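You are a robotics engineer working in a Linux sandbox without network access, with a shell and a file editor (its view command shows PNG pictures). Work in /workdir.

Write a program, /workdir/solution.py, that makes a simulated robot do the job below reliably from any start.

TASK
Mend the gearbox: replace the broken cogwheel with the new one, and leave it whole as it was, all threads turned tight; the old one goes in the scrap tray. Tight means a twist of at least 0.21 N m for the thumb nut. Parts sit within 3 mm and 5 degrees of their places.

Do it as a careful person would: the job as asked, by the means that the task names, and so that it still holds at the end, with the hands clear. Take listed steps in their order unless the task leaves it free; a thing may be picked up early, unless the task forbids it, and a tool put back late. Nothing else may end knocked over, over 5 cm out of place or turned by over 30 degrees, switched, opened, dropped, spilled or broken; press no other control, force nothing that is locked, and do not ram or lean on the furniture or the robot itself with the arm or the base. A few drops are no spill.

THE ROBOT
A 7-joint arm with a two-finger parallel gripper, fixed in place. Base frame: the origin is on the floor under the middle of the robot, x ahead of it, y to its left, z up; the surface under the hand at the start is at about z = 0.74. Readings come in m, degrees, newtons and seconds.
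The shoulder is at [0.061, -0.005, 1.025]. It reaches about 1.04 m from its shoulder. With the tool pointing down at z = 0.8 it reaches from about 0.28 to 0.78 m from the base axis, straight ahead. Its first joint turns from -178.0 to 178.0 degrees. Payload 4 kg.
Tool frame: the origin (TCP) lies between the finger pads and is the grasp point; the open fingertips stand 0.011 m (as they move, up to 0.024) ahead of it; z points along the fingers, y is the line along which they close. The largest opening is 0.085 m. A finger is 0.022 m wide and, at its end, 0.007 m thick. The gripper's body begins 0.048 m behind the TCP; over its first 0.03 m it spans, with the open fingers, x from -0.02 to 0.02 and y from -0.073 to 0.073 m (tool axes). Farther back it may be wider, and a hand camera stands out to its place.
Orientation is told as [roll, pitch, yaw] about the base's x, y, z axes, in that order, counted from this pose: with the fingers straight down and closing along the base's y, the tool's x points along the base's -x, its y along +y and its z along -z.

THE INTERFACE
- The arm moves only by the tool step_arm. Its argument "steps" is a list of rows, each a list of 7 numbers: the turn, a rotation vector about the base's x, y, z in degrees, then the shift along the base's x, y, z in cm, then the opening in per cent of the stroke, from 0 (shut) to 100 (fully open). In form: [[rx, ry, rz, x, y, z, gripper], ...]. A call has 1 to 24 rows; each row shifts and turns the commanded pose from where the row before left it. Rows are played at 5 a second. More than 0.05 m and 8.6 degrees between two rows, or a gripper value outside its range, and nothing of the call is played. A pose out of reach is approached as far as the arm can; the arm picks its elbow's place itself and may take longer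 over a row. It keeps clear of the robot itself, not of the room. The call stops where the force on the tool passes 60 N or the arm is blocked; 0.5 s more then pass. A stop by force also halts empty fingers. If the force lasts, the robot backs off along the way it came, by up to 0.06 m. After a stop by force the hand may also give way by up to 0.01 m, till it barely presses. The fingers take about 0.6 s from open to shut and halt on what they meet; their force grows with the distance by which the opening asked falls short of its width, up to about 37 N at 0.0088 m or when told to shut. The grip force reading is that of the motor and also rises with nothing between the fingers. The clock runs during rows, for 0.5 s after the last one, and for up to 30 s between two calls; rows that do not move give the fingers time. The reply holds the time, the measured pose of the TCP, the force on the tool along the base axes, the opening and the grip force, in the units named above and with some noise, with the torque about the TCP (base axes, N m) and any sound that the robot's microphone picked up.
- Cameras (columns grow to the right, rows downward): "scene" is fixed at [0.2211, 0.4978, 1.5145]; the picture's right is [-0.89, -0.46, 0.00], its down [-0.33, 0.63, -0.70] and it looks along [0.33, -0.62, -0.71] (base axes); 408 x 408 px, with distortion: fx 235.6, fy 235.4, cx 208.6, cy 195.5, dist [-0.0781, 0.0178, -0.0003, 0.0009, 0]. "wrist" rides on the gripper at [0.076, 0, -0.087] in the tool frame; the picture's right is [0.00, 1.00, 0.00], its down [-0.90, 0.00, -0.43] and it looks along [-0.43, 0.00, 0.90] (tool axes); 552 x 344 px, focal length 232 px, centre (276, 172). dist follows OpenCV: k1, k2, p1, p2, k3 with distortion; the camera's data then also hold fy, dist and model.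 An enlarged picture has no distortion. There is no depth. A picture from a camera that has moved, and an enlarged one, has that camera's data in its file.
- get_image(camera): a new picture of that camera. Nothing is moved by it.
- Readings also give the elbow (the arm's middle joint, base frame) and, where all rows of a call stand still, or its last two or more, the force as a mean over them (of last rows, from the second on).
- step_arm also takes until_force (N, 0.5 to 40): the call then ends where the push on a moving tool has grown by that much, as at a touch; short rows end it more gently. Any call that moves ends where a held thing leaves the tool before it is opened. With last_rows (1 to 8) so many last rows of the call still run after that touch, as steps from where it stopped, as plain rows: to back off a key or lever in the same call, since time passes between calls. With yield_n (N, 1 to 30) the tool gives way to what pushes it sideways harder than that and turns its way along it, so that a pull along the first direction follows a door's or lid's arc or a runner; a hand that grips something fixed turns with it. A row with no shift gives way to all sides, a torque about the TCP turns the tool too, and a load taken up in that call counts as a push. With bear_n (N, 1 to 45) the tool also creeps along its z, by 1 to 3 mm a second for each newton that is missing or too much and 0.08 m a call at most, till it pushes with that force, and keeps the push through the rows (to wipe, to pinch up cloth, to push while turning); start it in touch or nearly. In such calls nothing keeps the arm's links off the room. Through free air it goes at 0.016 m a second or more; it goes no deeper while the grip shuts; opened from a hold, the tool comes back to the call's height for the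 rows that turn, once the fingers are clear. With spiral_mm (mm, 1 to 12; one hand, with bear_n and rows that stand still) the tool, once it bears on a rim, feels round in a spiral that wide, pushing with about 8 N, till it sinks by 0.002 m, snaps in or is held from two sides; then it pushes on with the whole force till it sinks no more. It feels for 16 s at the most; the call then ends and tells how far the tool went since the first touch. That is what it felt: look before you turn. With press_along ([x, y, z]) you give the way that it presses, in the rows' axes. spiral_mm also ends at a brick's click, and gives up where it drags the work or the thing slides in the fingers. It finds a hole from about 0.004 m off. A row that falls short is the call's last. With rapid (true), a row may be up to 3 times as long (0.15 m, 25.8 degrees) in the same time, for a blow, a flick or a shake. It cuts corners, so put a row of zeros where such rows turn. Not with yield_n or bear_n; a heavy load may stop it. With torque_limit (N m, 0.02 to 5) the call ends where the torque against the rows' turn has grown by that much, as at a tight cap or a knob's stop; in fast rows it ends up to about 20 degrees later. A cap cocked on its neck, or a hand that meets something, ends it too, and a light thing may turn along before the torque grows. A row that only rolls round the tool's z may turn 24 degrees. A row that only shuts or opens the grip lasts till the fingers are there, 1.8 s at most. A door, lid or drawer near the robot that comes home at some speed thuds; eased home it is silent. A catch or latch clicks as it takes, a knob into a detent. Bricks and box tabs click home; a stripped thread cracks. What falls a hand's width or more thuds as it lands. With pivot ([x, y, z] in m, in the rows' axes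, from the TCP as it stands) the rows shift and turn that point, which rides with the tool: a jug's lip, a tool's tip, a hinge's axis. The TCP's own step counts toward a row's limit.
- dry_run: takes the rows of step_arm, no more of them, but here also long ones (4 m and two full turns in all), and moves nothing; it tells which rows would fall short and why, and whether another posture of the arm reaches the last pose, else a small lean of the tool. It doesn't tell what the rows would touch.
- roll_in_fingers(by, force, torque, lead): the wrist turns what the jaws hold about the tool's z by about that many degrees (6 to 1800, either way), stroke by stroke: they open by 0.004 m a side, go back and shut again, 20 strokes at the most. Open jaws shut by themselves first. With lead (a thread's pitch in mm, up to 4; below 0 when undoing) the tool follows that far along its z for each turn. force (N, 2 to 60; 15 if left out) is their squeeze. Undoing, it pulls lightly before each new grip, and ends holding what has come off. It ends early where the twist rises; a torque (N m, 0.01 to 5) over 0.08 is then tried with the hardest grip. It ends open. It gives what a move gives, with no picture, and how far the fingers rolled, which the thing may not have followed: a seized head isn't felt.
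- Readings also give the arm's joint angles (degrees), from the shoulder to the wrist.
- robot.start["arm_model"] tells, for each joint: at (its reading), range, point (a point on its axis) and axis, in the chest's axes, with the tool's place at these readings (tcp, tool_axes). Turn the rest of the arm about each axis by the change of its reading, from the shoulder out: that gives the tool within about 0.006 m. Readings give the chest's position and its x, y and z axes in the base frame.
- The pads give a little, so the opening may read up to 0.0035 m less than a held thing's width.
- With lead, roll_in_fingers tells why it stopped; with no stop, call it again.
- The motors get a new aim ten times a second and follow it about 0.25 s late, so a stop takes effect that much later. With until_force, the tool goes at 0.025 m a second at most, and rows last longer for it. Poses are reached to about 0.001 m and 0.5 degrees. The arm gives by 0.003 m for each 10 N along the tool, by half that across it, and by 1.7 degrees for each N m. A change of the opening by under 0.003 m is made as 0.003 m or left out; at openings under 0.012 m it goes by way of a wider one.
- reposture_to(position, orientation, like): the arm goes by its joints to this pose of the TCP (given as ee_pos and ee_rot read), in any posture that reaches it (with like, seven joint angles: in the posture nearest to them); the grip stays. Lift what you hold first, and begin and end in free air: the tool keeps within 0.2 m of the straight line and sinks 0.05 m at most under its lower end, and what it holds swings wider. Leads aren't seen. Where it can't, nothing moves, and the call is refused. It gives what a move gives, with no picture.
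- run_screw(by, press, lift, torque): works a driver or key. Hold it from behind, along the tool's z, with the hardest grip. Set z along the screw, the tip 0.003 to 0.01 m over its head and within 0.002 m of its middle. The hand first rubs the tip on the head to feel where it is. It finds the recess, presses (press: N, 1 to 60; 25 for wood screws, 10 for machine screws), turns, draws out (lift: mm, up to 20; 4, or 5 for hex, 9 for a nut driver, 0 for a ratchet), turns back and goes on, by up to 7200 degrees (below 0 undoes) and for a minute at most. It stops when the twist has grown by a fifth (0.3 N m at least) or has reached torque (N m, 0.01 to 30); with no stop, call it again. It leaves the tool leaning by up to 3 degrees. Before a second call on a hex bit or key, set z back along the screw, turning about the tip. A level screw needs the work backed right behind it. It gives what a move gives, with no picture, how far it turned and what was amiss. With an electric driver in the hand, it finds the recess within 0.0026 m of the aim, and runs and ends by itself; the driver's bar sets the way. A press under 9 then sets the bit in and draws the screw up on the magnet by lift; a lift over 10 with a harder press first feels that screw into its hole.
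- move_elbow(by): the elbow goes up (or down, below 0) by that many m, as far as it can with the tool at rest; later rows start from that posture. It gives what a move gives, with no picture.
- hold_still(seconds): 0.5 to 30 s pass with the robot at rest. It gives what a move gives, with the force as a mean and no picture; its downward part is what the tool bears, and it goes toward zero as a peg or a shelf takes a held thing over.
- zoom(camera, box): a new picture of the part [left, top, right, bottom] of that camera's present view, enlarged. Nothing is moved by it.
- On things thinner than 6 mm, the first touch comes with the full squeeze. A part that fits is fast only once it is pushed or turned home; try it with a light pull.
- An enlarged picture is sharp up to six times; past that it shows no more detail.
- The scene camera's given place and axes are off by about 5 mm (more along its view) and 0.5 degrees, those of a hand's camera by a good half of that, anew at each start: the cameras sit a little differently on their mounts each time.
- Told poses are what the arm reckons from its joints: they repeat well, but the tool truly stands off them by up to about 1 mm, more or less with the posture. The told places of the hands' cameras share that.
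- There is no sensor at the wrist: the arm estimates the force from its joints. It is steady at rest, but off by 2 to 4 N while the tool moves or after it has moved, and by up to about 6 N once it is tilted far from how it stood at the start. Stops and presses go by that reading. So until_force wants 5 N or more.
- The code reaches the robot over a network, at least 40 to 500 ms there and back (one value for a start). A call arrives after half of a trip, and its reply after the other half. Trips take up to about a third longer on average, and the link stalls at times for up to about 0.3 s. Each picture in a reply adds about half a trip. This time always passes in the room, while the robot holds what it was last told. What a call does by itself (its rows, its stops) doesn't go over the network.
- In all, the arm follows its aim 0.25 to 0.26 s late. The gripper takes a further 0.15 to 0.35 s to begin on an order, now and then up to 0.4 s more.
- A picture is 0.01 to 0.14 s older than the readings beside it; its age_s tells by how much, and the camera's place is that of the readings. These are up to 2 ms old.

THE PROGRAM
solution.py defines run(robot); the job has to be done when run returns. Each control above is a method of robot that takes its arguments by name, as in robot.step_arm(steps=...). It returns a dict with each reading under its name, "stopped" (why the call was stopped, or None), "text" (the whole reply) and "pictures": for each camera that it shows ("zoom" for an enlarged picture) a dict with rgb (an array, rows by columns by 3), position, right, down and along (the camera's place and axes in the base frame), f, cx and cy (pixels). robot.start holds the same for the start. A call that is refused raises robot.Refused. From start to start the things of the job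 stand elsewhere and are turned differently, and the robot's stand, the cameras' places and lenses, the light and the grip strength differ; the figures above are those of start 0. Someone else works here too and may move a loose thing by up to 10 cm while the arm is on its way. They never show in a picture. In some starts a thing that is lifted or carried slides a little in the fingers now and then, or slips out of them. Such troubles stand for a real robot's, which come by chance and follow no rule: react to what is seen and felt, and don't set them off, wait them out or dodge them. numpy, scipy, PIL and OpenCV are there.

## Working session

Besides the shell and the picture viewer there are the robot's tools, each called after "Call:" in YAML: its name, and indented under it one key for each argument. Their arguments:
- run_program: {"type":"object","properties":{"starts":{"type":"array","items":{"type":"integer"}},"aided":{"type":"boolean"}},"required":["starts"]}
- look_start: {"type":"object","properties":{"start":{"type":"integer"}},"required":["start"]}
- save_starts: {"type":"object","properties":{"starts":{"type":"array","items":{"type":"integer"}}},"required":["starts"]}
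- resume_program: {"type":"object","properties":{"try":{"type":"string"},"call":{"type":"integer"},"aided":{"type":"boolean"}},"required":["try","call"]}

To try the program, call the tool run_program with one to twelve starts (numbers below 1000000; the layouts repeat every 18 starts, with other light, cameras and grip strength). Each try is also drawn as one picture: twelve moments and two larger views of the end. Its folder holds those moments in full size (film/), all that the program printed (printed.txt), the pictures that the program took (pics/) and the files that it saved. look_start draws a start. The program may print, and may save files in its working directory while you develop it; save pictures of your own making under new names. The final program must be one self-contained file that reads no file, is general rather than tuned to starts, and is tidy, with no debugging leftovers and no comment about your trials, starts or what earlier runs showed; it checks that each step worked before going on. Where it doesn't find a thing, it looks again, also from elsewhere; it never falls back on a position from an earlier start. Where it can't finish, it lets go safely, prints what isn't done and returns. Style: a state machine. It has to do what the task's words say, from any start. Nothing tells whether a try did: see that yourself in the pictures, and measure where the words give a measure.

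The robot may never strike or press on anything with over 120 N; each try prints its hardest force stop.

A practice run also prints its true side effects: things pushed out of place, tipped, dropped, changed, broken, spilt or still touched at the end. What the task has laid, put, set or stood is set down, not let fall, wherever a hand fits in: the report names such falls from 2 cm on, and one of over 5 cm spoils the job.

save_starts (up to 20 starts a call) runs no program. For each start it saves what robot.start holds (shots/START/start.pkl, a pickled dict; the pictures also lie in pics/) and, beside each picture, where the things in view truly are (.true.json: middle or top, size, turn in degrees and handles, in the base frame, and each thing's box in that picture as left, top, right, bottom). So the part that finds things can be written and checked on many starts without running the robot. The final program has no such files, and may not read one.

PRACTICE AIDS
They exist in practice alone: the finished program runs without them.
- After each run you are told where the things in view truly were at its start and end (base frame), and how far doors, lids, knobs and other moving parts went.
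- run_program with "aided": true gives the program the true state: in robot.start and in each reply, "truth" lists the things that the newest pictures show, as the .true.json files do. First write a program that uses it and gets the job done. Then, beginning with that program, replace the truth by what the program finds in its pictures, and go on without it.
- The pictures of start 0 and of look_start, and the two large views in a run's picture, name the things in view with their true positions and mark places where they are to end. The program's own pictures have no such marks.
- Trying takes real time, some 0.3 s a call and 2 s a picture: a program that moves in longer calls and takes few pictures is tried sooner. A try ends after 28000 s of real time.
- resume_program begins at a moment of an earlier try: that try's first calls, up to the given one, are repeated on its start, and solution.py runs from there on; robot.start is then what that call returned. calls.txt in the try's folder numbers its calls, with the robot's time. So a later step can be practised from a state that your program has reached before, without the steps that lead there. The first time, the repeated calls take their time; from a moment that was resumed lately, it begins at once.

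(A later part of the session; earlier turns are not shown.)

```bash
cd /workdir && cat src/c_view.py src/d_fit.py src/e_bench.py
```

```text
class Pose:
    """Where a thing's foot is and how it is turned; `score` is the share of its edges that were seen."""

    def __init__(self, at, yaw=0.0, tilt=(0.0, 0.0), score=0.0):
        self.at, self.yaw, self.tilt, self.score = np.array(at, float), float(yaw), np.array(tilt, float), score

    @property
    def axes(self):
        return tilted(self.tilt) @ spin(self.yaw)

    def point(self, along, up=0.0, across=0.0):
        return self.at + self.axes @ np.array([along, across, up]) * MM


class View:
    """A picture of the hand's camera. `mount` corrects the camera's seat: mm and degrees in tool axes."""

    def __init__(self, picture, reading, mount):
        self.rgb = np.asarray(picture['rgb'], np.float32) / 255
        self.smooth = cv2.GaussianBlur(self.rgb, (0, 0), 0.8)
        self.f, self.centre = picture['f'], np.array([picture['cx'], picture['cy']]) - 0.5
        self.told = np.array(picture['position']), np.array([picture[k] for k in ('right', 'down', 'along')])
        self.tool = attitude(reading)
        self.tcp = self.told[0] - self.tool @ CAMERA_IN_TOOL
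        self.seat(mount)
        self.clear = self.beside_fingers(reading['width'])

    def seat(self, mount):
        self.eye = self.told[0] + self.tool @ mount[:3] * MM
        self.axes = self.told[1] @ turn(self.tool @ mount[3:]).T

    def within(self, origin, axes):
        """The same picture, reckoned in another frame."""
        other = copy(self)
        other.eye, other.axes = (self.eye - origin) @ axes, self.axes @ axes
        return other

    def project(self, points):
        q = (points - self.eye) @ self.axes.T
        return self.centre + self.f * q[..., :2] / np.maximum(q[..., 2:], 0.01)

    def beside_fingers(self, width):
        mask = np.ones(self.rgb.shape[:2], np.uint8)
        half, tip = width / 2, tip_ahead(width) + 0.0015
        sections = [(0.012, half, half + 0.009, tip), (0.012, half, half + 0.011, tip - 0.02),
                    (0.013, half, half + 0.022, tip - 0.038), (0.021, 0.012, 0.07, -0.052)]
        for sign in (1, -1):
            for pair in zip(sections, sections[1:]):
                corners = [[x, sign * y, z] for dx, y0, y1, z in pair for x in (dx, -dx) for y in (y0, y1)]
                pixels = self.project(self.tcp + np.array(corners) @ self.tool.T)
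                cv2.fillConvexPoly(mask, cv2.convexHull(pixels.astype(np.int32)), 0)
        body = [[x, y, -0.048] for x in (-0.03, 0.025) for y in (-0.04, 0.04)]
        cv2.fillConvexPoly(mask, cv2.convexHull(self.project(self.tcp + body @ self.tool.T).astype(np.int32)), 0)
        mask[:2] = mask[-2:] = mask[:, :2] = mask[:, -2:] = 0
        return mask

    @staticmethod
    def read(image, pixels, how=cv2.INTER_LINEAR):
        grid = np.asarray(pixels, np.float32)
        if grid.ndim == 2:
            return cv2.remap(image, grid[None], None, how)[0]
        return cv2.remap(image, grid, None, how)

    def sees(self, pixels):
        return self.read(self.clear, pixels, cv2.INTER_NEAREST) > 0

    def pixel_size(self, point):
        return max((point - self.eye) @ self.axes[2], 0.05) / self.f

    def plan(self, xs, ys, z):
        """The picture laid flat on the level z, rows along y and columns along x, and where it is valid."""
        points = np.dstack([*np.meshgrid(xs, ys), np.full((len(ys), len(xs)), z)])
        blur = 0.5 * (xs[1] - xs[0]) / self.pixel_size(points[len(ys) // 2, len(xs) // 2])
        pixels = self.project(points)
        return self.read(cv2.GaussianBlur(self.rgb, (0, 0), float(np.clip(blur, 0.4, 6))), pixels), self.sees(pixels)

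    def showing(self, edges, pose):
        """The points and normals of those edges that face this camera, in the base frame."""
        points = pose.at + edges[:, :3] @ pose.axes.T
        normals = edges[:, 3:5] @ pose.axes[:, :2].T
        facing = np.sum((self.eye - points) * normals, axis=1) > 0
        return points, normals, (edges[:, 5] == ALWAYS) | (facing == (edges[:, 5] == NEAR))

    def trace(self, edges, pose, reach):
        """Looks across each edge for the strongest step in colour within `reach`."""
        points, normals, shown = self.showing(edges, pose)
        pixels = self.project(points)
        index = np.flatnonzero(shown & self.sees(pixels))
        if len(index) < 8:
            return None
        points, pixels = points[index], pixels[index]
        along = self.project(points + np.cross(pose.axes[:, 2], normals[index]) * 0.2 * MM) - pixels
        along /= np.linalg.norm(along, axis=1, keepdims=True) + 1e-9
        across = along[:, ::-1] * [1, -1]
        size = np.maximum((points - self.eye) @ self.axes[2], 0.05) / self.f
        span = np.maximum(reach / size, 1.5)
        offsets = np.linspace(-1, 1, 25) * span[:, None]
        line = pixels[:, None] + offsets[..., None] * across[:, None]

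        def step(direction):
            ahead, behind = (self.read(self.smooth, line + s * direction[:, None]) for s in (1, -1))
            return np.linalg.norm(ahead - behind, axis=2)

        strength = np.maximum(step(across) - 0.7 * step(along), 0) * self.sees(line)
        peak = np.zeros_like(strength)
        peak[:, 1:-1] = strength[:, 1:-1] * ((strength[:, 1:-1] >= strength[:, 2:])
                                             & (strength[:, 1:-1] > strength[:, :-2]))
        best = np.clip(np.argmax(np.sqrt(peak) * np.exp(-np.linspace(-1, 1, 25) ** 2), axis=1), 1, 23)
        rows = np.arange(len(best))
        a, b, c = (strength[rows, best + k] for k in (-1, 0, 1))
        offset = offsets[rows, best] + np.clip(0.5 * (a - c) / np.minimum(a - 2 * b + c, -1e-6), -1, 1) * span / 12
        weight = np.clip((peak[rows, best] - 0.012) / 0.04, 0, 1)
        return index, pixels + offset[:, None] * across, across, weight, size


def fit(views, edges, pose, freedom, mount=None, reaches=(2.0, 1.2, 0.8, 0.6)):
    """Draws a shape's edges onto those in the pictures.

    `freedom` gives how far x, y, z (mm), the two tilts and the yaw (degrees) may be off, 0 for fixed.
    With `mount`, the camera's seat is solved for as well, and is changed in place.
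    """
    spread = np.r_[freedom, MOUNT_SPREAD * (mount is not None)]
    free = np.flatnonzero(spread)
    x = np.r_[np.zeros(6), np.zeros(6) if mount is None else mount]

    def posed(x):
        if mount is not None:
            for view in views:
                view.seat(x[6:])
        return Pose(pose.at + x[:3] * MM, pose.yaw + x[5], pose.tilt + x[3:5])

    def misses(x):
        now = posed(x)
        points = now.at + edges[:, :3] @ now.axes.T
        return np.concatenate([np.sum((view.project(points[index]) - found) * across, axis=1) * size / MM
                               for view, (index, found, across, _, size) in traces])

    for reach in reaches:
        now = posed(x)
        traces = [(view, view.trace(edges, now, reach * MM)) for view in views]
        traces = [pair for pair in traces if pair[1] is not None]
        if not traces:
            return Pose(pose.at, pose.yaw, pose.tilt)
        weight = np.concatenate([t[3] for _, t in traces])
        grain = np.maximum(np.concatenate([t[4] for _, t in traces]) / MM * 0.5, 0.3)
        for _ in range(3):
            miss = misses(x)
            slope = np.stack([(misses(x + 0.01 * np.eye(12)[k]) - miss) / 0.01 for k in free], axis=1)
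            w = weight / (1 + (miss / np.maximum(grain, reach / 3)) ** 2) ** 2 / (2 * grain) ** 2
            x[free] -= np.linalg.solve(slope.T @ (slope * w[:, None]) + np.diag(spread[free] ** -2.0),
                                       slope.T @ (miss * w) + x[free] / spread[free] ** 2)
    result = posed(x)
    result.score = float(np.sum(weight * (np.abs(misses(x)) < 1.4 * grain)) / max(len(weight), 0.3 * len(edges)))
    if mount is not None:
        mount[:] = x[6:]
    return result


def candidates(view, edges, near, radius, yaws, cell, count=1):
    """The upright poses within `radius` of `near` at which most of a shape's edges lie on edges of the picture."""
    extent = int(np.abs(np.linalg.norm(edges[:, :2], axis=1)).max() / cell) + 2
    half = int(radius / cell) + 1
    steps = np.arange(-half - extent, half + extent + 1) * cell
    total = np.zeros((len(yaws), 2 * half + 1, 2 * half + 1), np.float32)
    for z in np.unique(edges[:, 2]):
        image, valid = view.plan(near[0] + steps, near[1] + steps, near[2] + z)
        gx, gy = (cv2.Sobel(image, -1, *order) / 4 for order in ((1, 0), (0, 1)))
        xx, yy, xy = ((a * b).sum(axis=2) for a, b in ((gx, gx), (gy, gy), (gx, gy)))
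        field = np.dstack([xx - yy, 2 * xy]) * (cv2.erode(valid.astype(np.uint8), None) / (xx + yy + 0.003))[..., None]
        level = edges[edges[:, 2] == z]
        for k, yaw in enumerate(yaws):
            points, normals, shown = view.showing(level, Pose(near, yaw))
            column, row = (np.rint((points[shown, :2] - near[:2]) / cell).astype(int) + extent).T
            nx, ny = normals[shown, :2].T
            stencil = np.zeros((2 * extent + 1, 2 * extent + 1, 2), np.float32)
            np.add.at(stencil, (row, column), np.c_[nx * nx - ny * ny, 2 * nx * ny])
            total[k] += cv2.matchTemplate(field.astype(np.float32), stencil, cv2.TM_CCORR)
    best, which = total.max(axis=0), total.argmax(axis=0)
    poses = []
    for _ in range(count):
        row, column = np.unravel_index(np.argmax(best), best.shape)
        poses.append(Pose(near + np.array([column - half, row - half, 0]) * cell, yaws[which[row, column]],
                          score=best[row, column] / len(edges)))
        cv2.circle(best, (int(column), int(row)), max(3, int(0.01 / cell)), -1e9, -1)
    return poses


def tints(colours, white):
    relative = np.log((colours + 0.02) / (white + 0.02))
    return relative[..., 0] - relative[..., 1], relative[..., 2] - relative[..., 1], colours.mean(axis=-1)


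def colour_share(view, shape, pose, white):
    """The share of the shape's face that shows its colour."""
    pixels = view.project(pose.at + shape.face[:, :3] @ pose.axes.T)
    pixels = pixels[view.sees(pixels)]
    if len(pixels) < 0.2 * len(shape.face):
        return 0.0
    values = np.stack(tints(view.read(view.smooth, pixels), white), axis=1)
    return float(np.mean(np.all((values >= shape.colour[::2]) & (values <= shape.colour[1::2]), axis=1)))


def yaws_to_try(shape, cell, yaw=None):
    pace = np.degrees(1.5 * cell / shape.radius)
    if yaw is None or shape.period < 180:
        return np.linspace(0, shape.period, int(shape.period / pace) + 1, endpoint=False)
    return yaw + np.arange(-int(6 / pace), int(6 / pace) + 1) * pace


def sightings(views, shape, white, level=TABLE):
    """Places on a level where a thing of this shape and colour may stand, the likeliest first."""
    found = []
    for view in views:
        below = np.array([max(view.tcp[0], 0.6), view.tcp[1], level])
        for pose in candidates(view, shape.edges, below, 0.26, yaws_to_try(shape, shape.cell), shape.cell, 8):
            pose.score *= colour_share(view, shape, pose, white)
            found.append(pose)
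    kept = []
    for pose in sorted(found, key=lambda pose: -pose.score):
        if pose.score > shape.faintest and all(np.linalg.norm(pose.at - k.at) > shape.radius / 2 for k in kept):
            kept.append(pose)
    return kept


def locate(view, shape, near, radius, white, yaw=None, loose=0.0):
    """The exact pose of a thing within `radius` of `near`, or None. With `loose` its height and tilt are free."""
    cell = shape.cell * (0.5 if radius < 0.02 else 1.0)
    reaches = [max(k * cell / MM, 0.6) for k in (1.5, 1.0, 0.6, 0.4)]
    freedom = [5, 5, loose, loose, loose, 3 * (shape.period > 0)]
    poses = [fit([view], shape.edges, guess, freedom, reaches=reaches)
             for guess in candidates(view, shape.edges, near, radius, yaws_to_try(shape, cell, yaw), cell, 3)
             if colour_share(view, shape, guess, white) > 0.4]
    best = max(poses, key=lambda pose: pose.score, default=None)
    return best if best and best.score > shape.least else None


class Bench:
    """A map of the bare table top, drawn from pictures taken from above."""
    CELL = 4 * MM
    xs, ys = np.arange(0.3, 0.95, CELL), np.arange(-0.55, 0.7, CELL)

    def __init__(self, views):
        x, y = np.meshgrid(self.xs, self.ys)
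        self.points = np.dstack([x, y])
        plans = [view.plan(self.xs, self.ys, TABLE) for view in views]
        ahead = (x > 0.48) & (x < 0.75) & (np.abs(y - 0.1) < 0.35)
        self.white = np.median(np.vstack([image[valid & ahead] for image, valid in plans]), axis=0)
        self.bare = np.zeros(x.shape, bool)
        slant = np.full(x.shape, np.inf)
        for view, (image, valid) in zip(views, plans):
            red, blue, bright = tints(cv2.GaussianBlur(image, (0, 0), 0.7), self.white)
            step = np.hypot(*np.gradient(np.log(bright + 0.05)))
            plain = valid & (np.abs(red) < 0.06) & (np.abs(blue) < 0.07) & (bright > 0.25) & (step < 0.035)
            labels, _ = ndimage.label(ndimage.binary_opening(plain, iterations=2))
            sizes = np.bincount(labels.ravel())
            sizes[0] = 0
            inside = ndimage.binary_erosion(valid, iterations=4)
            here = np.where(inside, np.hypot(x - view.eye[0], y - view.eye[1] + 0.05), np.inf)
            self.bare = np.where(here < slant, (sizes * self.CELL ** 2 > 0.015)[labels], self.bare)
            slant = np.minimum(slant, here)
        holes, _ = ndimage.label(~self.bare)
        self.bare |= (np.bincount(holes.ravel()) < 6)[holes]

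    def room(self, things):
        """The distance from each point to the nearest obstacle: the map's, or one of `things` (a, b, radius)."""
        room = ndimage.distance_transform_edt(np.pad(self.bare, 1))[1:-1, 1:-1] * self.CELL
        for a, b, radius in things:
            room = np.minimum(room, distance_to_line(self.points, a[:2], b[:2]) - radius)
        return room

    def value(self, field, points):
        index = [(points[..., 1] - self.ys[0]) / self.CELL, (points[..., 0] - self.xs[0]) / self.CELL]
        return ndimage.map_coordinates(field, index, order=1)


def distance_to_line(points, a, b):
    share = np.clip((points - a) @ (b - a) / max((b - a) @ (b - a), 1e-12), 0, 1)
    return np.linalg.norm(points - a - share[..., None] * (b - a), axis=-1)
```

```bash
cd /workdir && cat src/f_hand.py
```

```text
class Dropped(Exception):
    """The part that was held has left the fingers."""


class Stuck(Exception):
    """The job can't go on."""


class Hand:
    """Moves the tool by poses. The yaw is counted on without wrapping, as the wrist can't turn for ever."""

    def __init__(self, robot):
        self.robot, self.reading = robot, robot.start
        self.opening, self.holding, self.mount = 100.0, None, np.zeros(6)
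        model = robot.start['arm_model']
        shoulder, elbow, wrist = (np.array(model['point'][k]) for k in (1, 3, 5))
        self.shoulder = np.array(robot.start['chest position']) + [model['point'][0][0], 0, shoulder[2]]
        self.span = np.linalg.norm(elbow - shoulder) + np.linalg.norm(wrist - elbow) - 0.005
        self.length = np.linalg.norm(model['tcp'] - wrist)
        self.lens = robot.start['pictures']['wrist']
        self.resync(0.0)

    @property
    def tcp(self):
        return np.array(self.reading['ee_pos'])

    @property
    def width(self):
        return self.reading['width']

    @property
    def axes(self):
        return tool_axes(self.yaw, self.tilt)

    def resync(self, about_yaw):
        measured = attitude(self.reading)
        self.aim, self.tilt = self.tcp, tilt_of(-measured[:, 2])
        self.yaw = nearest(heading(-(tilted(self.tilt).T @ measured)[:, 0]), 360, about_yaw)

    def easy_yaw(self, point):
        """The yaw at which the wrist is in the middle of its range."""
        return heading(point - self.shoulder) - 180

    def lean(self, point, tilt=(0.0, 0.0)):
        """`tilt`, with as much more lean outward as it takes to reach `point`."""
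        tilt = np.array(tilt, float)
        for _ in range(3):
            wrist = point + self.length * tilted(tilt) @ UP - self.shoulder
            out = np.linalg.norm(wrist[:2])
            excess = max(out - np.sqrt(max(self.span ** 2 - wrist[2] ** 2, 0)), 0)
            tilt += np.array([wrist[1], -wrist[0]]) / out * np.degrees(min(excess / self.length, 0.3))
        return tilt

    def play(self, rows, yaw=None, **options):
        """Plays rows that end at the pose just noted. Tells whether they all ran."""
        self.reading = self.robot.step_arm(steps=[[float(v) for v in row] for row in rows], **options)
        done = not self.reading['stopped'] and 'out of reach' not in self.reading['text']
        if not done:
            self.resync(self.yaw if yaw is None else yaw)
        if self.holding and self.width < self.holding - 0.006:
            raise Dropped
        return done

    def move(self, point, yaw=None, tilt=(0.0, 0.0), pace=0.045, rest=0, **options):
        """Goes along a straight line, leaning where the reach asks for it. Tells whether it got there."""
        first = np.r_[self.aim, self.yaw, self.tilt]
        last = np.r_[point, self.yaw if yaw is None else yaw, tilt]
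        count = max(1, int(np.ceil(np.linalg.norm(last[:3] - first[:3]) / pace)))
        while True:
            poses = np.linspace(first, last, count + 1)
            for pose in poses[1:]:
                pose[4:] = self.lean(pose[:3], pose[4:])
            frames = Rotation.from_matrix([tool_axes(pose[3], pose[4:]) for pose in poses])
            turns = (frames[1:] * frames[:-1].inv()).as_rotvec(degrees=True)
            if np.linalg.norm(turns, axis=1).max() < 8.4 and abs(last[3] - first[3]) / count < 8.4:
                break
            count += 1
        rows = np.c_[turns, np.diff(poses[:, :3], axis=0) * 100, np.full(count, self.opening)].tolist()
        for start in range(0, count, 20):
            end = min(start + 20, count)
            self.aim, self.yaw, self.tilt = poses[end, :3], poses[end, 3], poses[end, 4:]
            still = [[0] * 6 + [self.opening]] * (rest if end == count else 0)
            if not self.play(rows[start:end] + still, (poses[start, 3] + self.yaw) / 2, **options):
                return False
        return True

    def settle(self, point, yaw=None, tilt=(0.0, 0.0)):
        """Moves through free air and makes sure that the tool has arrived."""
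        for _ in range(3):
            arrived = self.move(point, yaw, tilt, rest=1)
            twist = np.degrees(Rotation.from_matrix(attitude(self.reading) @ self.axes.T).magnitude())
            if arrived and np.linalg.norm(self.tcp - self.aim) < 1.0 * MM and twist < 0.6:
                return True
            self.resync(self.yaw)
        return arrived

    def shift(self, up, **options):
        return self.move(self.aim + up * UP, tilt=self.tilt, **options)

    def travel(self, point, yaw=None, height=TRAVEL):
        """Up to `height`, and across to above `point`."""
        if self.aim[2] < height - 2 * MM:
            self.move(at_height(self.aim, height), tilt=self.tilt)
        if not self.settle(at_height(point, height), yaw):
            raise Stuck('the arm is held up on its way')

    def feel_down(self, z, force=7.0):
        """Goes straight down to z or to a touch. Tells whether it touched."""
        line, yaw, tilt = self.aim, self.yaw, self.tilt
        while True:
            before = self.tcp[2]
            if self.move(at_height(line, z), yaw, tilt, pace=0.005, until_force=force):
                return False
            if before - self.tcp[2] < 0.7 * MM:
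                return True

    def jaws(self, width):
        self.opening = float(np.clip(width / 0.085 * 100, 0, 100))
        if width > 0:
            self.holding = None
        self.play([[0] * 6 + [self.opening]])

    def roll(self, degrees, rise=0.0):
        """Turns about the tool's own axis, anticlockwise as seen from above."""
        count = int(abs(degrees) / 23.5) + 1
        row = [*(-self.axes[:, 2] * degrees / count), 0, 0, rise * 100 / count, self.opening]
        self.yaw, self.aim = self.yaw + degrees, self.aim + rise * UP
        return self.play([row] * count, self.yaw - degrees / 2)

    def tug(self):
        """Pulls lightly on what is held. If it comes along, the hand stays up and True is told."""
        before = self.tcp[2]
        self.shift(3.5 * MM, rest=1)
        if self.tcp[2] - before > 2.0 * MM:
            return True
        self.shift(-3.5 * MM)
        return False

    def look(self, point=None, radius=None):
        """A picture, enlarged to the ball of `radius` round `point` where that is small enough."""
        if point is not None and radius < 0.06:
            q = CAMERA_AXES @ ((point - self.tcp) @ attitude(self.reading) - CAMERA_IN_TOOL - self.mount[:3] * MM)
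            size = np.array(self.lens['rgb'].shape[1::-1])
            half = size / size[1] * np.clip(self.lens['f'] * radius / q[2], size[1] / 12, size[1] / 2 - 1)
            middle = np.clip(size / 2 + self.lens['f'] * q[:2] / q[2], half, size - half)
            reply = self.robot.zoom(camera='wrist', box=[float(v) for v in (*(middle - half), *(middle + half))])
        else:
            reply = self.robot.get_image(camera='wrist')
        return View(next(iter(reply['pictures'].values())), self.reading, self.mount)
```

```bash
cd /workdir && cat src/g_job.py; cat debug_tail.py; cat build.py
```

```text
@dataclass(eq=False)
class Part:
    """A part of the gearbox. Its measures are in mm."""
    name: str
    shape: Shape
    along: float           # its seat, along the base plate from the middle
    up: float              # its seat, over the table
    entry: float           # the top of its pin or stud, over the seat
    grip: float            # the TCP over its foot
    width: float           # where it is gripped
    mesh: float = 0.0      # how far over the seat its teeth can land on its neighbour's
    lies: Pose = None      # where it was last seen, unless it is in its seat
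    seated: bool = True

    def __post_init__(self):
        self.trim = np.zeros(2)


SURVEY = [(0.5, 0.4), (0.55, 0.2), (0.55, 0.0), (0.55, -0.2)]
SURVEY_AGAIN = [(0.42, 0.52), (0.6, 0.3), (0.62, 0.1), (0.62, -0.1), (0.55, -0.33)]
SURVEY_HEIGHT = TABLE + 0.31
CARRY = TABLE + 0.097      # the foot of a carried part clears the gearbox here
TRAY_FLOOR = 4 * MM
PITCH = 1.25 * MM
SWING = 150.0              # the wrist's stroke to either side of its middle
TWISTS = (0.3, 0.26, 0.23)
TRIES = 8


class Job:
    """The state machine: each state is a method that returns the next one."""

    def __init__(self, robot):
        self.robot, self.hand = robot, Hand(robot)
        wheel = Part('hand wheel', WHEEL, -52.2, 70, 10, 24.5, 43)
        nuts = [Part('thumb nut', NUT, along, 66, 8, 26, 27.5) for along in (-115, 115)]
        bar = Part('bearing bar', BAR, 0, 56, 24, 25.3, 32)
        gear = Part('output gear', OUTPUT_GEAR, 61.2, 30, 34, 36.8, 21, mesh=11)
        self.old = Part('broken cogwheel', OLD_COG, 8.4, 18, 46, 50.3, 21, mesh=10)
        self.new = replace(self.old, name='new cogwheel', shape=NEW_COG, seated=False)
        self.new.trim = self.old.trim
        self.parts = [wheel, *nuts, bar, gear, self.old, self.new]
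        self.moves = ([(part, self.park) for part in (wheel, *nuts, bar, gear)] + [(self.old, self.scrap)]
                      + [(part, self.insert) for part in (self.new, gear, bar, *nuts, wheel)])
        self.part = self.deliver = self.hold = self.gearbox = self.tray = self.bench = None
        self.spots, self.blocked, self.leads, self.tries = {}, [], None, 0

    def run(self):
        state = self.survey
        while state:
            try:
                state = state()
            except Dropped:
                state = self.recover
            except (Stuck, self.robot.Refused) as why:
                state = self.give_up(why)

    # Finding the way round the bench

    def overview(self, places):
        views = []
        for x, y in places:
            self.hand.travel([x, y], -90.0, SURVEY_HEIGHT)
            views.append(self.hand.look())
        return views

    def survey(self):
        try:
            self.hand.reading = self.robot.reposture_to(position=[*SURVEY[0], SURVEY_HEIGHT], orientation=[0, 0, -90],
                                                        like=[38, 30, 0, 65, 0, 85, 50])
            self.hand.resync(-90.0)
        except self.robot.Refused:
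            pass
        self.views = self.overview(SURVEY)
        self.bench = Bench(self.views)
        return self.calibrate

    def sighted(self, shape):
        """Sightings of a shape in the survey, and then in new pictures from elsewhere."""
        yield from sightings(self.views, shape, self.bench.white)[:3]
        yield from sightings(self.overview(SURVEY_AGAIN), shape, self.bench.white)[:3]

    def calibrate(self):
        """Looks at the gearbox from three sides, for its exact pose and for the camera's seat on the hand."""
        hand = self.hand
        for guess in self.sighted(PLATE):
            middle = nearest(guess.yaw, 90, hand.easy_yaw(guess.at))
            views = []
            for yaw in (middle + 90, middle, middle - 90):
                hand.travel(guess.at, yaw, TABLE + 0.18)
                views.append(hand.look())
            results = []
            for flip in (0, 180):
                yaws = guess.yaw + flip + np.arange(-5, 5.1, 1.0)
                a, b = (candidates(view, WHOLE_GEARBOX, guess.at, 0.04, yaws, 2 * MM)[0] for view in views[::2])
                mount = hand.mount + np.r_[(b.at - a.at) / 2 @ views[0].tool / MM, 0, 0, 0]
                pose = fit(views, WHOLE_GEARBOX, Pose((a.at + b.at) / 2, (a.yaw + b.yaw) / 2), [20, 20, 0, 0, 0, 5],
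                           mount, (4, 3, 2, 1.5, 1, 1))
                dark = colour_share(views[1], WHEEL, Pose(pose.point(-52.2, 70)), self.bench.white)
                results.append((pose.score * dark, pose, mount))
                for view in views:
                    view.seat(hand.mount)
            score, pose, mount = max(results, key=lambda result: result[0])
            if score > 0.5:
                self.gearbox, hand.mount = pose, mount
                return self.plan
        raise Stuck('the gearbox was not found')

    def plan(self):
        """Notes where the tray and the new cogwheel are, and shares out the bare table among the parts."""
        for view in self.views:
            view.seat(self.hand.mount)
        self.tray, self.new.lies = (next(self.sighted(shape), None) for shape in (TRAY, NEW_COG))
        if self.tray is None or self.new.lies is None:
            raise Stuck('the scrap tray or the new cogwheel was not found')
        for part in sorted(self.parts[:5], key=lambda part: -part.shape.radius):
            self.spots[part] = self.free_spot(part)
        return self.next_move

    def obstacles(self, but):
        things = [(self.gearbox.point(-95), self.gearbox.point(95), 0.062), (self.tray.at, self.tray.at, 0.08)]
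        things += [(at, at, 0.04) for at in self.blocked]
        for part in self.parts:
            pose = self.spots.get(part) if part.seated else part.lies
            if pose and part is not but:
                half = 114 if part.shape is BAR else 0
                things.append((pose.point(-half), pose.point(half), part.shape.radius - half * MM))
        return things

    def free_spot(self, part):
        """A place on the table with room for the part and the open hand, near the gearbox and in easy reach."""
        bench, room = self.bench, self.bench.room(self.obstacles(part))
        out = np.linalg.norm(bench.points - self.hand.shoulder[:2], axis=2)
        cost = (0.1 * np.linalg.norm(bench.points - self.seat(part).at[:2], axis=2)
                + 2 * np.maximum(out - (self.hand.span - 0.06), 0) + 2 * np.maximum(0.4 - out, 0))
        best = (-np.inf, None)
        for turned in (0, -20, 20, -40, 40, -60, 60, 90) if part.shape is BAR else (0,):
            yaw = self.gearbox.yaw + turned
            margin = room - max(0.042, part.shape.radius * (part.shape is not BAR) + 0.01)
            if part.shape is BAR:
                for along in np.linspace(-0.125, 0.125, 11):
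                    margin = np.minimum(margin, bench.value(room, bench.points + along * spin(yaw)[:2, 0]) - 0.025)
            merit = np.minimum(margin, 0.03) - cost - abs(turned) * 5e-5
            index = np.unravel_index(np.argmax(merit), merit.shape)
            if merit[index] > best[0] and margin[index] > -0.008:
                best = merit[index], Pose([*bench.points[index], TABLE], yaw)
        if best[1] is None:
            raise Stuck(f'there is no room on the table for the {part.name}')
        return best[1]

    def seat(self, part):
        return Pose(self.gearbox.point(part.along + part.trim[0], part.up, part.trim[1]), self.gearbox.yaw)

    def work_yaw(self):
        """The fingers close across the gearbox."""
        return nearest(self.gearbox.yaw, 180, self.hand.easy_yaw(self.gearbox.at))

    def gearbox_stands(self, view):
        """Checks that the gearbox is where it was; if not, finds it anew."""
        pose = fit([view], PLATE.edges, self.gearbox, [3, 3, 0, 0, 0, 1])
        if pose.score > 0.4 and np.linalg.norm(pose.at - self.gearbox.at) < 2 * MM:
            return True
        for _ in range(2):
            across = nearest(self.gearbox.yaw + 90, 180, self.hand.easy_yaw(self.gearbox.at))
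            self.hand.travel(self.gearbox.at + 0.04 * spin(across)[:, 0], across, TABLE + 0.24)
            view = self.hand.look()
            for guess in sightings([view], PLATE, self.bench.white)[:1]:
                pose = locate(view, PLATE, guess.at, 0.015, self.bench.white, guess.yaw) or guess
                pose.yaw = nearest(pose.yaw, 180, self.gearbox.yaw)
                if np.linalg.norm(pose.at - self.gearbox.at) > 1.5 * MM or abs(pose.yaw - self.gearbox.yaw) > 0.7:
                    self.gearbox = pose
        return False

    # Taking a part

    def next_move(self):
        if not self.moves:
            return self.inspect
        self.part, self.deliver = self.moves[0]
        self.leads, self.tries = None, 0
        return self.approach

    def again(self, state):
        self.tries += 1
        if self.tries > TRIES:
            raise Stuck(f'too many tries with the {self.part.name}')
        return state

    def grasp_yaw(self, pose):
        """The yaw for taking the part: the fingers need room, and a hand that leans has to close across its lean."""
        part, easy = self.part, self.hand.easy_yaw(pose.at)
        if part.seated:
            return self.work_yaw()
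        if part.shape is BAR:
            return nearest(pose.yaw + self.work_yaw() - self.gearbox.yaw, 360, easy)
        if np.linalg.norm(self.hand.lean(pose.at + 0.06 * UP)) > 3:
            return easy
        room = self.bench.room(self.obstacles(part))
        yaws = [nearest(self.work_yaw() + turned, 180, easy) for turned in (0, 45, -45, 90)]
        sides = np.array([-1, 1])[:, None] * (part.width / 2 + 16) * MM
        return max(yaws, key=lambda yaw: min(0.015, *self.bench.value(room, pose.at + sides * spin(yaw)[:, 1])))

    def see(self, pose, radius, enlarged=True):
        """The part's exact pose if it is still within `radius` of `pose`."""
        shape = self.part.shape
        view = self.hand.look(pose.at + 0.6 * shape.height * UP, shape.radius + 0.014) if enlarged else self.hand.look()
        return locate(view, shape, pose.at, radius, self.bench.white, pose.yaw)

    def approach(self):
        part, hand = self.part, self.hand
        pose = self.seat(part) if part.seated else part.lies
        hand.opening = (part.width + 20) / 85 * 100
        hand.travel(pose.at, self.grasp_yaw(pose))
        if part.seated:
            return self.grasp if self.gearbox_stands(hand.look()) else self.again(self.approach)
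        seen = self.see(pose, 0.018)
        if seen is None:
            return self.search
        part.lies = seen
        return self.grasp

    def possible_places(self):
        """Where a missing part may be: near its last place first, and then all over the table."""
        part, hand, white = self.part, self.hand, self.bench.white
        last = part.lies.at if part.lies else self.seat(part).at
        twins = [other.lies.at for other in self.parts if other.shape is part.shape and other is not part and other.lies]
        near = [(np.clip(last[0], 0.45, 0.65), last[1] + dy) for dy in (0.0, -0.1)]
        for places in (near[:1], near[1:], SURVEY, SURVEY_AGAIN):
            views = []
            for place in places:
                hand.opening = 100.0
                hand.travel(place, -90.0, TABLE + 0.24)
                views.append(hand.look())
            found = sightings(views, part.shape, white)
            yield from [pose for pose in found if all(np.linalg.norm(pose.at - at) > 0.02 for at in twins)][:2]

    def search(self):
        if self.leads is None:
            self.again(None)
            self.leads = self.possible_places()
        lead = next(self.leads, None)
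        if lead is None:
            raise Stuck(f'the {self.part.name} was not found')
        self.part.lies, self.part.seated = lead, False
        return self.approach

    def grasp(self):
        """Comes down to just over the part, looks again, feels the rest of the way and closes."""
        part, hand = self.part, self.hand
        pose = self.seat(part) if part.seated else part.lies
        yaw, tip = self.grasp_yaw(pose), tip_ahead(part.width * MM)
        tilt = hand.lean(pose.at + (part.grip + (part.entry + 3 if part.seated else 10)) * MM * UP)
        pinch = tip - 6 * MM
        tcp = ((part.grip + 0.2 * np.linalg.norm(tilt)) * MM - pinch) * UP + pinch * tilted(tilt) @ UP
        over = max(part.shape.height, part.entry * MM * part.seated) + tip + 5 * MM
        hand.settle(pose.at + at_height(tcp, over), yaw, tilt)
        seen = self.see(pose, 0.008)
        if seen is None:
            hand.shift(0.04)
            return self.again(self.approach if part.seated else self.search)
        self.leads = None
        if part.seated:
            part.trim[:] = ((seen.at - self.gearbox.point(part.along)) @ self.gearbox.axes)[:2] / MM
        else:
            part.lies = seen
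        hand.settle(seen.at + at_height(tcp, over), self.grasp_yaw(seen), tilt)
        if not hand.feel_down(seen.at[2] + tcp[2]):
            hand.jaws(0)
            if abs(hand.width - part.width * MM) < 3 * MM:
                hand.holding = hand.width
                self.hold = (seen.at - hand.tcp) @ hand.axes, hand.axes.T @ seen.axes
                return (self.unscrew if part.shape is NUT else self.pull) if part.seated else self.lift
            hand.jaws((part.width + 20) * MM)
        hand.shift(0.04)
        return self.again(self.approach)

    def unscrew(self):
        hand = self.hand
        end, top = hand.easy_yaw(hand.aim) + SWING, hand.aim[2] + self.part.entry * MM
        for _ in range(16):
            stroke = end - hand.yaw
            hand.roll(stroke, min(PITCH * stroke / 360, top - hand.aim[2]))
            if hand.tug():
                return self.pull
            hand.jaws(0.036)
            hand.roll(-2 * SWING)
            self.close_on_nut()
        raise Stuck('a thumb nut does not come off')

    def close_on_nut(self):
        self.hand.jaws(0)
        self.hand.holding = self.part.width * MM

    def pull(self):
        """Draws the part straight up off its pin, stub or stud."""
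        part, hand = self.part, self.hand
        part.seated, part.lies = False, self.seat(part)
        if not hand.move(at_height(hand.aim, part.lies.at[2] + (part.grip + part.entry + 12) * MM), tilt=hand.tilt,
                         pace=0.005):
            part.seated = True
            hand.move(at_height(hand.aim, part.lies.at[2] + part.grip * MM), tilt=hand.tilt, until_force=8)
            hand.jaws((part.width + 20) * MM)
            return self.again(self.approach)
        return self.lift

    def lift(self):
        self.hand.move(at_height(self.hand.aim, max(self.hand.aim[2], CARRY + self.part.grip * MM)), tilt=self.hand.tilt,
                       pace=0.025)
        return self.deliver

    def recover(self):
        """The part has slipped out: it is looked for below the hand."""
        self.part.lies, self.part.seated = Pose(at_height(self.hand.tcp, TABLE), self.gearbox.yaw), False
        self.hand.jaws(0.085)
        self.leads = None
        return self.search

    # Carrying a part and putting it down

    @property
    def foot(self):
        return self.hand.tcp + attitude(self.hand.reading) @ self.hold[0]

    def check_hold(self):
        """Measures how the part sits in the fingers. Tells whether it could be made out."""
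        shape, hand = self.part.shape, self.hand
        view = hand.look(self.foot + 0.6 * shape.height * UP, shape.radius + 0.012)
        pinch = tip_ahead(hand.width) - 6 * MM
        for swivel in (0, 10, -10, 20, -20, 30, -30):
            pivot = turn([0, swivel, 0])
            origin, axes = pinch * UP + pivot @ (self.hold[0] - pinch * UP), pivot @ self.hold[1]
            pose = locate(view.within(view.tcp + view.tool @ origin, view.tool @ axes), shape, np.zeros(3), 0.012,
                          self.bench.white, 0.0, loose=4.0)
            if pose:
                self.hold = origin + axes @ pose.at, axes @ pose.axes
                return True
        return False

    def pose_for(self, foot, yaw, part_yaw=None, top=None):
        """The tool's place, yaw and tilt that hold the part level with its foot at `foot`."""
        offset, axes = self.hold
        if part_yaw is not None:
            yaw += nearest(part_yaw - heading((tool_axes(yaw, (0, 0)) @ axes)[:, 0]), 180, 0)
        tilt = -tilt_of(tool_axes(yaw, (0, 0)) @ axes[:, 2])
        if np.linalg.norm(tilt) < 1.0:
            tilt = np.zeros(2)
        for _ in range(2):
            tilt = self.hand.lean(at_height(foot, foot[2] if top is None else top) - tool_axes(yaw, tilt) @ offset, tilt)
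        return foot - tool_axes(yaw, tilt) @ offset, yaw, tilt

    def carry(self, point, yaw):
        self.hand.travel(point, yaw, CARRY - (self.hand.axes @ self.hold[0])[2])

    def lower_onto(self, place, yaw, part_yaw=None):
        """Feels the part down onto a surface. Tells whether it met nothing else on the way."""
        over = place + 0.043 * UP
        self.hand.settle(*self.pose_for(over, yaw, part_yaw))
        skew = np.sin(np.radians(np.linalg.norm(tilt_of(self.hand.axes @ self.hold[1][:, 2]))))
        touched = self.hand.feel_down(self.hand.aim[2] - 0.052, 6.0)
        return touched and self.foot[2] - place[2] < 0.007 + skew * self.part.shape.radius

    def let_go(self):
        hand = self.hand
        hand.jaws((self.part.width + 16) * MM)
        hand.move(at_height(hand.aim, max(hand.aim[2] + 0.03, TABLE + 0.11)), tilt=hand.tilt, rest=1)

    def set_down(self):
        """Stands the part on a free spot of the table."""
        part = self.part
        while True:
            spot = self.spots.get(part) or self.free_spot(part)
            yaw = self.grasp_yaw(spot)
            self.carry(spot.at, yaw)
            self.check_hold()
            if self.lower_onto(spot.at, yaw):
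                break
            self.again(None)
            self.blocked.append(spot.at)
            self.spots.pop(part, None)
        part.lies = Pose(at_height(self.foot, TABLE), heading((self.hand.axes @ self.hold[1])[:, 0]))
        self.let_go()

    def park(self):
        self.set_down()
        seen = self.see(self.part.lies, 0.018)
        if seen is None:
            return self.search
        self.part.lies = seen
        return self.finish_move

    def regrip(self):
        self.spots.pop(self.part, None)
        self.set_down()
        return self.again(self.approach)

    def finish_move(self):
        self.moves.pop(0)
        return self.next_move

    def find_tray(self, height):
        """Looks at the tray from its side, so that the hand doesn't hide it."""
        def leads():
            yield self.tray
            yield from sightings([self.hand.look()], TRAY, self.bench.white)[:1]
            yield from sightings(self.overview(SURVEY[::-1]), TRAY, self.bench.white)[:2]

        for lead in leads():
            yaw = self.hand.easy_yaw(lead.at)
            self.hand.travel(lead.at + 0.075 * spin(yaw)[:, 0], yaw, height)
            view = self.hand.look()
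            tray = locate(view, TRAY, lead.at, 0.035, self.bench.white)
            if tray:
                self.tray = tray
                return view
        raise Stuck('the scrap tray was not found')

    def in_tray(self, view):
        pose = locate(view, OLD_COG, self.tray.at + TRAY_FLOOR * UP, 0.03, self.bench.white)
        self.old.lies = pose or self.old.lies
        return pose is not None

    def scrap(self):
        self.find_tray(CARRY + self.part.grip * MM)
        yaw = self.hand.yaw
        floor = self.tray.at + TRAY_FLOOR * UP
        self.check_hold()
        self.carry(floor, yaw)
        if not self.lower_onto(floor, yaw):
            return self.again(self.scrap)
        self.part.lies = Pose(at_height(self.foot, TABLE))
        self.let_go()
        return self.finish_move if self.in_tray(self.find_tray(TRAVEL)) else self.again(self.approach)

    # Fitting a part

    def insert(self):
        """Holds the part over its pin or stud, looks how it is held, and feels it down."""
        part, hand = self.part, self.hand
        self.carry(self.seat(part).at, self.work_yaw())
        if not self.gearbox_stands(hand.look()):
            return self.again(self.insert)
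        seat = self.seat(part)
        over = seat.at + (part.entry + 5) * MM * UP
        for nudge in NUDGES:
            if not self.check_hold() or not self.hold_is_fit():
                return self.regrip
            hand.settle(*self.pose_for(over + seat.axes @ [*nudge, 0] * MM, self.work_yaw(),
                                       seat.yaw if part.shape is BAR else None))
            gap = self.sink(seat)
            if part.shape is NUT and gap < part.entry + 0.8:
                return self.screw
            if part.shape is WHEEL and gap < 4:
                return self.press
            if gap < 1.8:
                return self.release
            hand.move(hand.aim + (over[2] - self.foot[2]) * UP, tilt=hand.tilt, pace=0.01, rest=1)
        return self.regrip

    def hold_is_fit(self):
        offset, axes = self.hold
        skew = np.degrees(np.arccos(min(1.0, -axes[2, 2])))
        aside, out = (2.5, 3) if self.part.shape is NUT else (7, 5)
        return skew < 5 and abs(offset[0]) < aside * MM and abs(offset[2] / MM - self.part.grip) < out

    def sink(self, seat):
        """Feels the part down, turning it by thirds of a tooth where teeth meet. Tells how many mm it stays short."""
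        part, hand = self.part, self.hand
        line = hand.aim
        for _ in range(6):
            hand.feel_down(hand.tcp[2] - (self.foot[2] - seat.at[2]) - 0.006, 8.0)
            gap = (self.foot[2] - seat.at[2]) / MM
            if not 1.8 <= gap < part.mesh + 2.5 or not part.mesh:
                break
            hand.move(at_height(line, hand.tcp[2] + 2.5 * MM), tilt=hand.tilt)
            axis = hand.aim + hand.axes @ self.hold[0]
            step = spin(0.3 * part.shape.period)
            line = axis + step @ (hand.aim - axis)
            hand.move(line, hand.yaw + 0.3 * part.shape.period, (step @ [*hand.tilt, 0])[:2])
        return gap

    def screw(self):
        """Starts the nut on its thread, tries it with a tug, and runs it down."""
        part, hand = self.part, self.hand
        seat = self.seat(part)
        middle, tilt = hand.easy_yaw(seat.at), hand.lean(seat.at + (part.grip + part.entry + 2) * MM * UP)
        height = hand.tcp[2]
        for push in (1.5, 2.5, 3.5):
            hand.move(at_height(hand.aim, height + 2 * MM), tilt=hand.tilt)
            hand.roll(middle + SWING - hand.yaw)
            hand.move(at_height(hand.aim, height - push * MM), tilt=hand.tilt)
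            hand.roll(-2 * SWING, -PITCH * 2 * SWING / 360)
            hand.shift(push * MM)
            if not hand.tug():
                break
        else:
            hand.shift(0.01)
            return self.regrip
        part.seated, part.lies = True, None
        home = seat.at + (part.grip + 0.5) * MM * UP + 0.018 * (tilted(tilt) @ UP - UP)
        left = part.entry * MM - PITCH * 2 * SWING / 360
        while left > 0:
            hand.jaws(0.036)
            hand.move(home + left * UP, tilt=tilt)
            hand.roll(middle + SWING - hand.yaw)
            self.close_on_nut()
            drop = min(left, PITCH * 2 * SWING / 360)
            hand.roll(-drop / PITCH * 360, -drop)
            left -= drop
        hand.jaws(0.036)
        hand.roll(middle - hand.yaw)
        return self.tighten

    def tighten(self):
        hand = self.hand
        for twist in TWISTS:
            place, yaw, tilt = hand.aim, hand.yaw, hand.tilt
            hand.reading = self.robot.roll_in_fingers(by=360, force=37, torque=twist, lead=PITCH / MM)
            tight = 'rose to the torque' in hand.reading['text']
            hand.resync(yaw)
            hand.jaws(0.04)
            if tight:
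                return self.release
            hand.move(place, yaw, tilt)
        raise Stuck('a thumb nut does not get tight')

    def press(self):
        """Pushes the hand wheel onto its stub until it snaps and stands a tug."""
        hand = self.hand
        height = hand.tcp[2]
        for push in (13, 17, 21):
            hand.move(at_height(hand.aim, height - push * MM), tilt=hand.tilt, pace=0.003, rest=1)
            hand.move(at_height(hand.aim, hand.tcp[2]), tilt=hand.tilt, rest=1)
            if not hand.tug():
                return self.release
        hand.shift(0.02)
        return self.regrip

    def release(self):
        """Lets go of the fitted part and looks whether it sits in its place."""
        part = self.part
        part.seated, part.lies = True, None
        self.let_go()
        self.hand.travel(self.seat(part).at, self.work_yaw())
        seat = self.seat(part)
        seen = self.see(seat, 0.006)
        if seen and np.linalg.norm(seen.at - seat.at) < 2 * MM:
            return self.finish_move
        return self.search

    # The end

    def inspect(self):
        """A last look at the tray and at the gearbox."""
        if not self.in_tray(self.find_tray(TABLE + 0.16)):
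            self.moves.append((self.old, self.scrap))
            return self.next_move
        self.hand.opening = 100.0
        self.hand.travel(self.gearbox.at, nearest(self.work_yaw() + 90, 180, self.hand.yaw), TABLE + 0.18)
        whole = fit([self.hand.look()], WHOLE_GEARBOX, self.gearbox, [3, 3, 0, 0, 0, 1]).score > 0.55
        print('The gearbox is mended.' if whole else 'All parts are fitted, but the gearbox does not look whole.')
        return self.withdraw

    def give_up(self, why):
        print(f'Not finished: {why}.')
        for part, deliver in self.moves:
            print(f'Not done: {deliver.__name__} the {part.name}.')
        try:
            if self.hand.holding and not self.part.seated:
                self.tries = 0
                self.set_down()
            self.hand.jaws(max(self.hand.width, 0.06))
            self.withdraw()
        except (Dropped, Stuck, self.robot.Refused):
            print('The hand could not be withdrawn.')

    def withdraw(self):
        self.hand.travel([0.45, 0.0], height=TABLE + 0.26)


NUDGES = [(0, 0), (0, 0), (1.2, 0), (-1.2, 0), (0, 1.2), (0, -1.2)]


def run(robot):
    Job(robot).run()


import pickle as _pk, time as _time, traceback as _tb
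_LOG=open('log.txt','w'); _PICS=[]
def _log(*a): print(*a,file=_LOG,flush=True)
def _r(x,k=1): return np.round(np.asarray(x,float),k).tolist()
def _extra(r):
    std=('t:','ee_','wrist_f','ft_','width','gripper_f','joint','elbow','chest','taken','mean force')
    return [l[:90].replace('the force on the tool changed by as much as was asked; the commanded pose now lies','TOUCH')[:90] for l in r['text'].split('\n') if not l.startswith(std)] or ''
class _Spy:
    def __init__(s,r): s._r=r; s.n=0; s.truth=r.start.get('truth'); s.job=None
    def __getattr__(s,k):
        f=getattr(s._r,k)
        if k in ('start','Refused'): return f
        def g(**kw):
            s.n+=1; r=f(**kw)
            if r.get('pictures'):
                s.truth=r.get('truth'); h=s.job.hand
                _PICS.append(dict(n=s.n,kind=k,reading={q:h.reading[q] for q in ('ee_pos','ee_rot','width','t')},mount=h.mount.copy(),truth=s.truth,hold=s.job.hold,part=s.job.part and s.job.part.name,state=getattr(s.job,'_st',''),white=s.job.bench and s.job.bench.white))
                p=s.job.part
                _log('    #%d %s'%(s.n,k),[(t['centre'],t['yaw'],t['tilt']) for t in s.truth or [] if p and 'centre' in t and t['name']==p.name.replace('new ','')])
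            else:
                h=s.job.hand
                _log('    #%d %s'%(s.n,len(kw['steps']) if k=='step_arm' else k),r['t'],r['ee_pos'],'e',_r((np.array(r['ee_pos'])-h.aim)*1000),r['ee_rot'],'F',_r(r['wrist_force'],0),'w',r['width'],r['gripper_force'],'j',_r([r['joint angles'][i] for i in (2,3,6)],0),_extra(r))
            return r
        return g
_locate=locate
def locate(view,shape,near,radius,white,yaw=None,loose=0.0):
    p=_locate(view,replace(shape,least=0.0),near,radius,white,yaw,loose)
    _log('      locate',p and (_r(p.at,4),'d',_r((p.at-near)*1000),'yaw',round(p.yaw,1),'tilt',_r(p.tilt),'s',round(p.score,2)))
    return p if p and p.score>shape.least else None
_sightings=sightings
def sightings(*a,**k):
    r=_sightings(*a,**k); _log('      sightings',[(_r(p.at,3),round(float(p.score),2)) for p in r[:4]]); return r
def _wrap(name):
    f=getattr(Job,name)
    def g(self,*a):
        self._st=name; _log('==',name,self.part and self.part.name,self.hand.reading['t'],'call',self.robot.n,*a); r=f(self,*a)
        if name=='calibrate': _log('   gearbox',_r(self.gearbox.at,4),round(self.gearbox.yaw,2),round(self.gearbox.score,2),'mount',_r(self.hand.mount,2))
        if name=='plan': _log('   spots',[(p.name,_r(s.at[:2],3),round(s.yaw)) for p,s in self.spots.items()])
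        return r
    g.__name__=name; setattr(Job,name,g)
for _n in 'survey calibrate plan approach search grasp unscrew pull lift recover park regrip scrap insert screw tighten press release inspect give_up'.split(): _wrap(_n)
_ch=Job.check_hold
def _check(self):
    r=_ch(self); _log('      hold',r,_r(self.hold[0]*1000),_r(np.degrees(self.hold[1][:2,2]))); return r
Job.check_hold=_check
def run(robot):
    spy=_Spy(robot); job=spy.job=Job(spy)
    try: job.run()
    finally: _pk.dump(_PICS,open('pics.pkl','wb'))
import sys,glob
s=''.join(open(f).read() for f in sorted(glob.glob('/workdir/src/[a-z]_*.py')))
if 'final' not in sys.argv:
    s+=open('/workdir/debug_tail.py').read()
    for f in sys.argv[1:]: s+=open(f).read()
open('/workdir/solution.py','w').write(s); compile(s,'solution.py','exec'); print(len(s.split('\n')),'lines')
```

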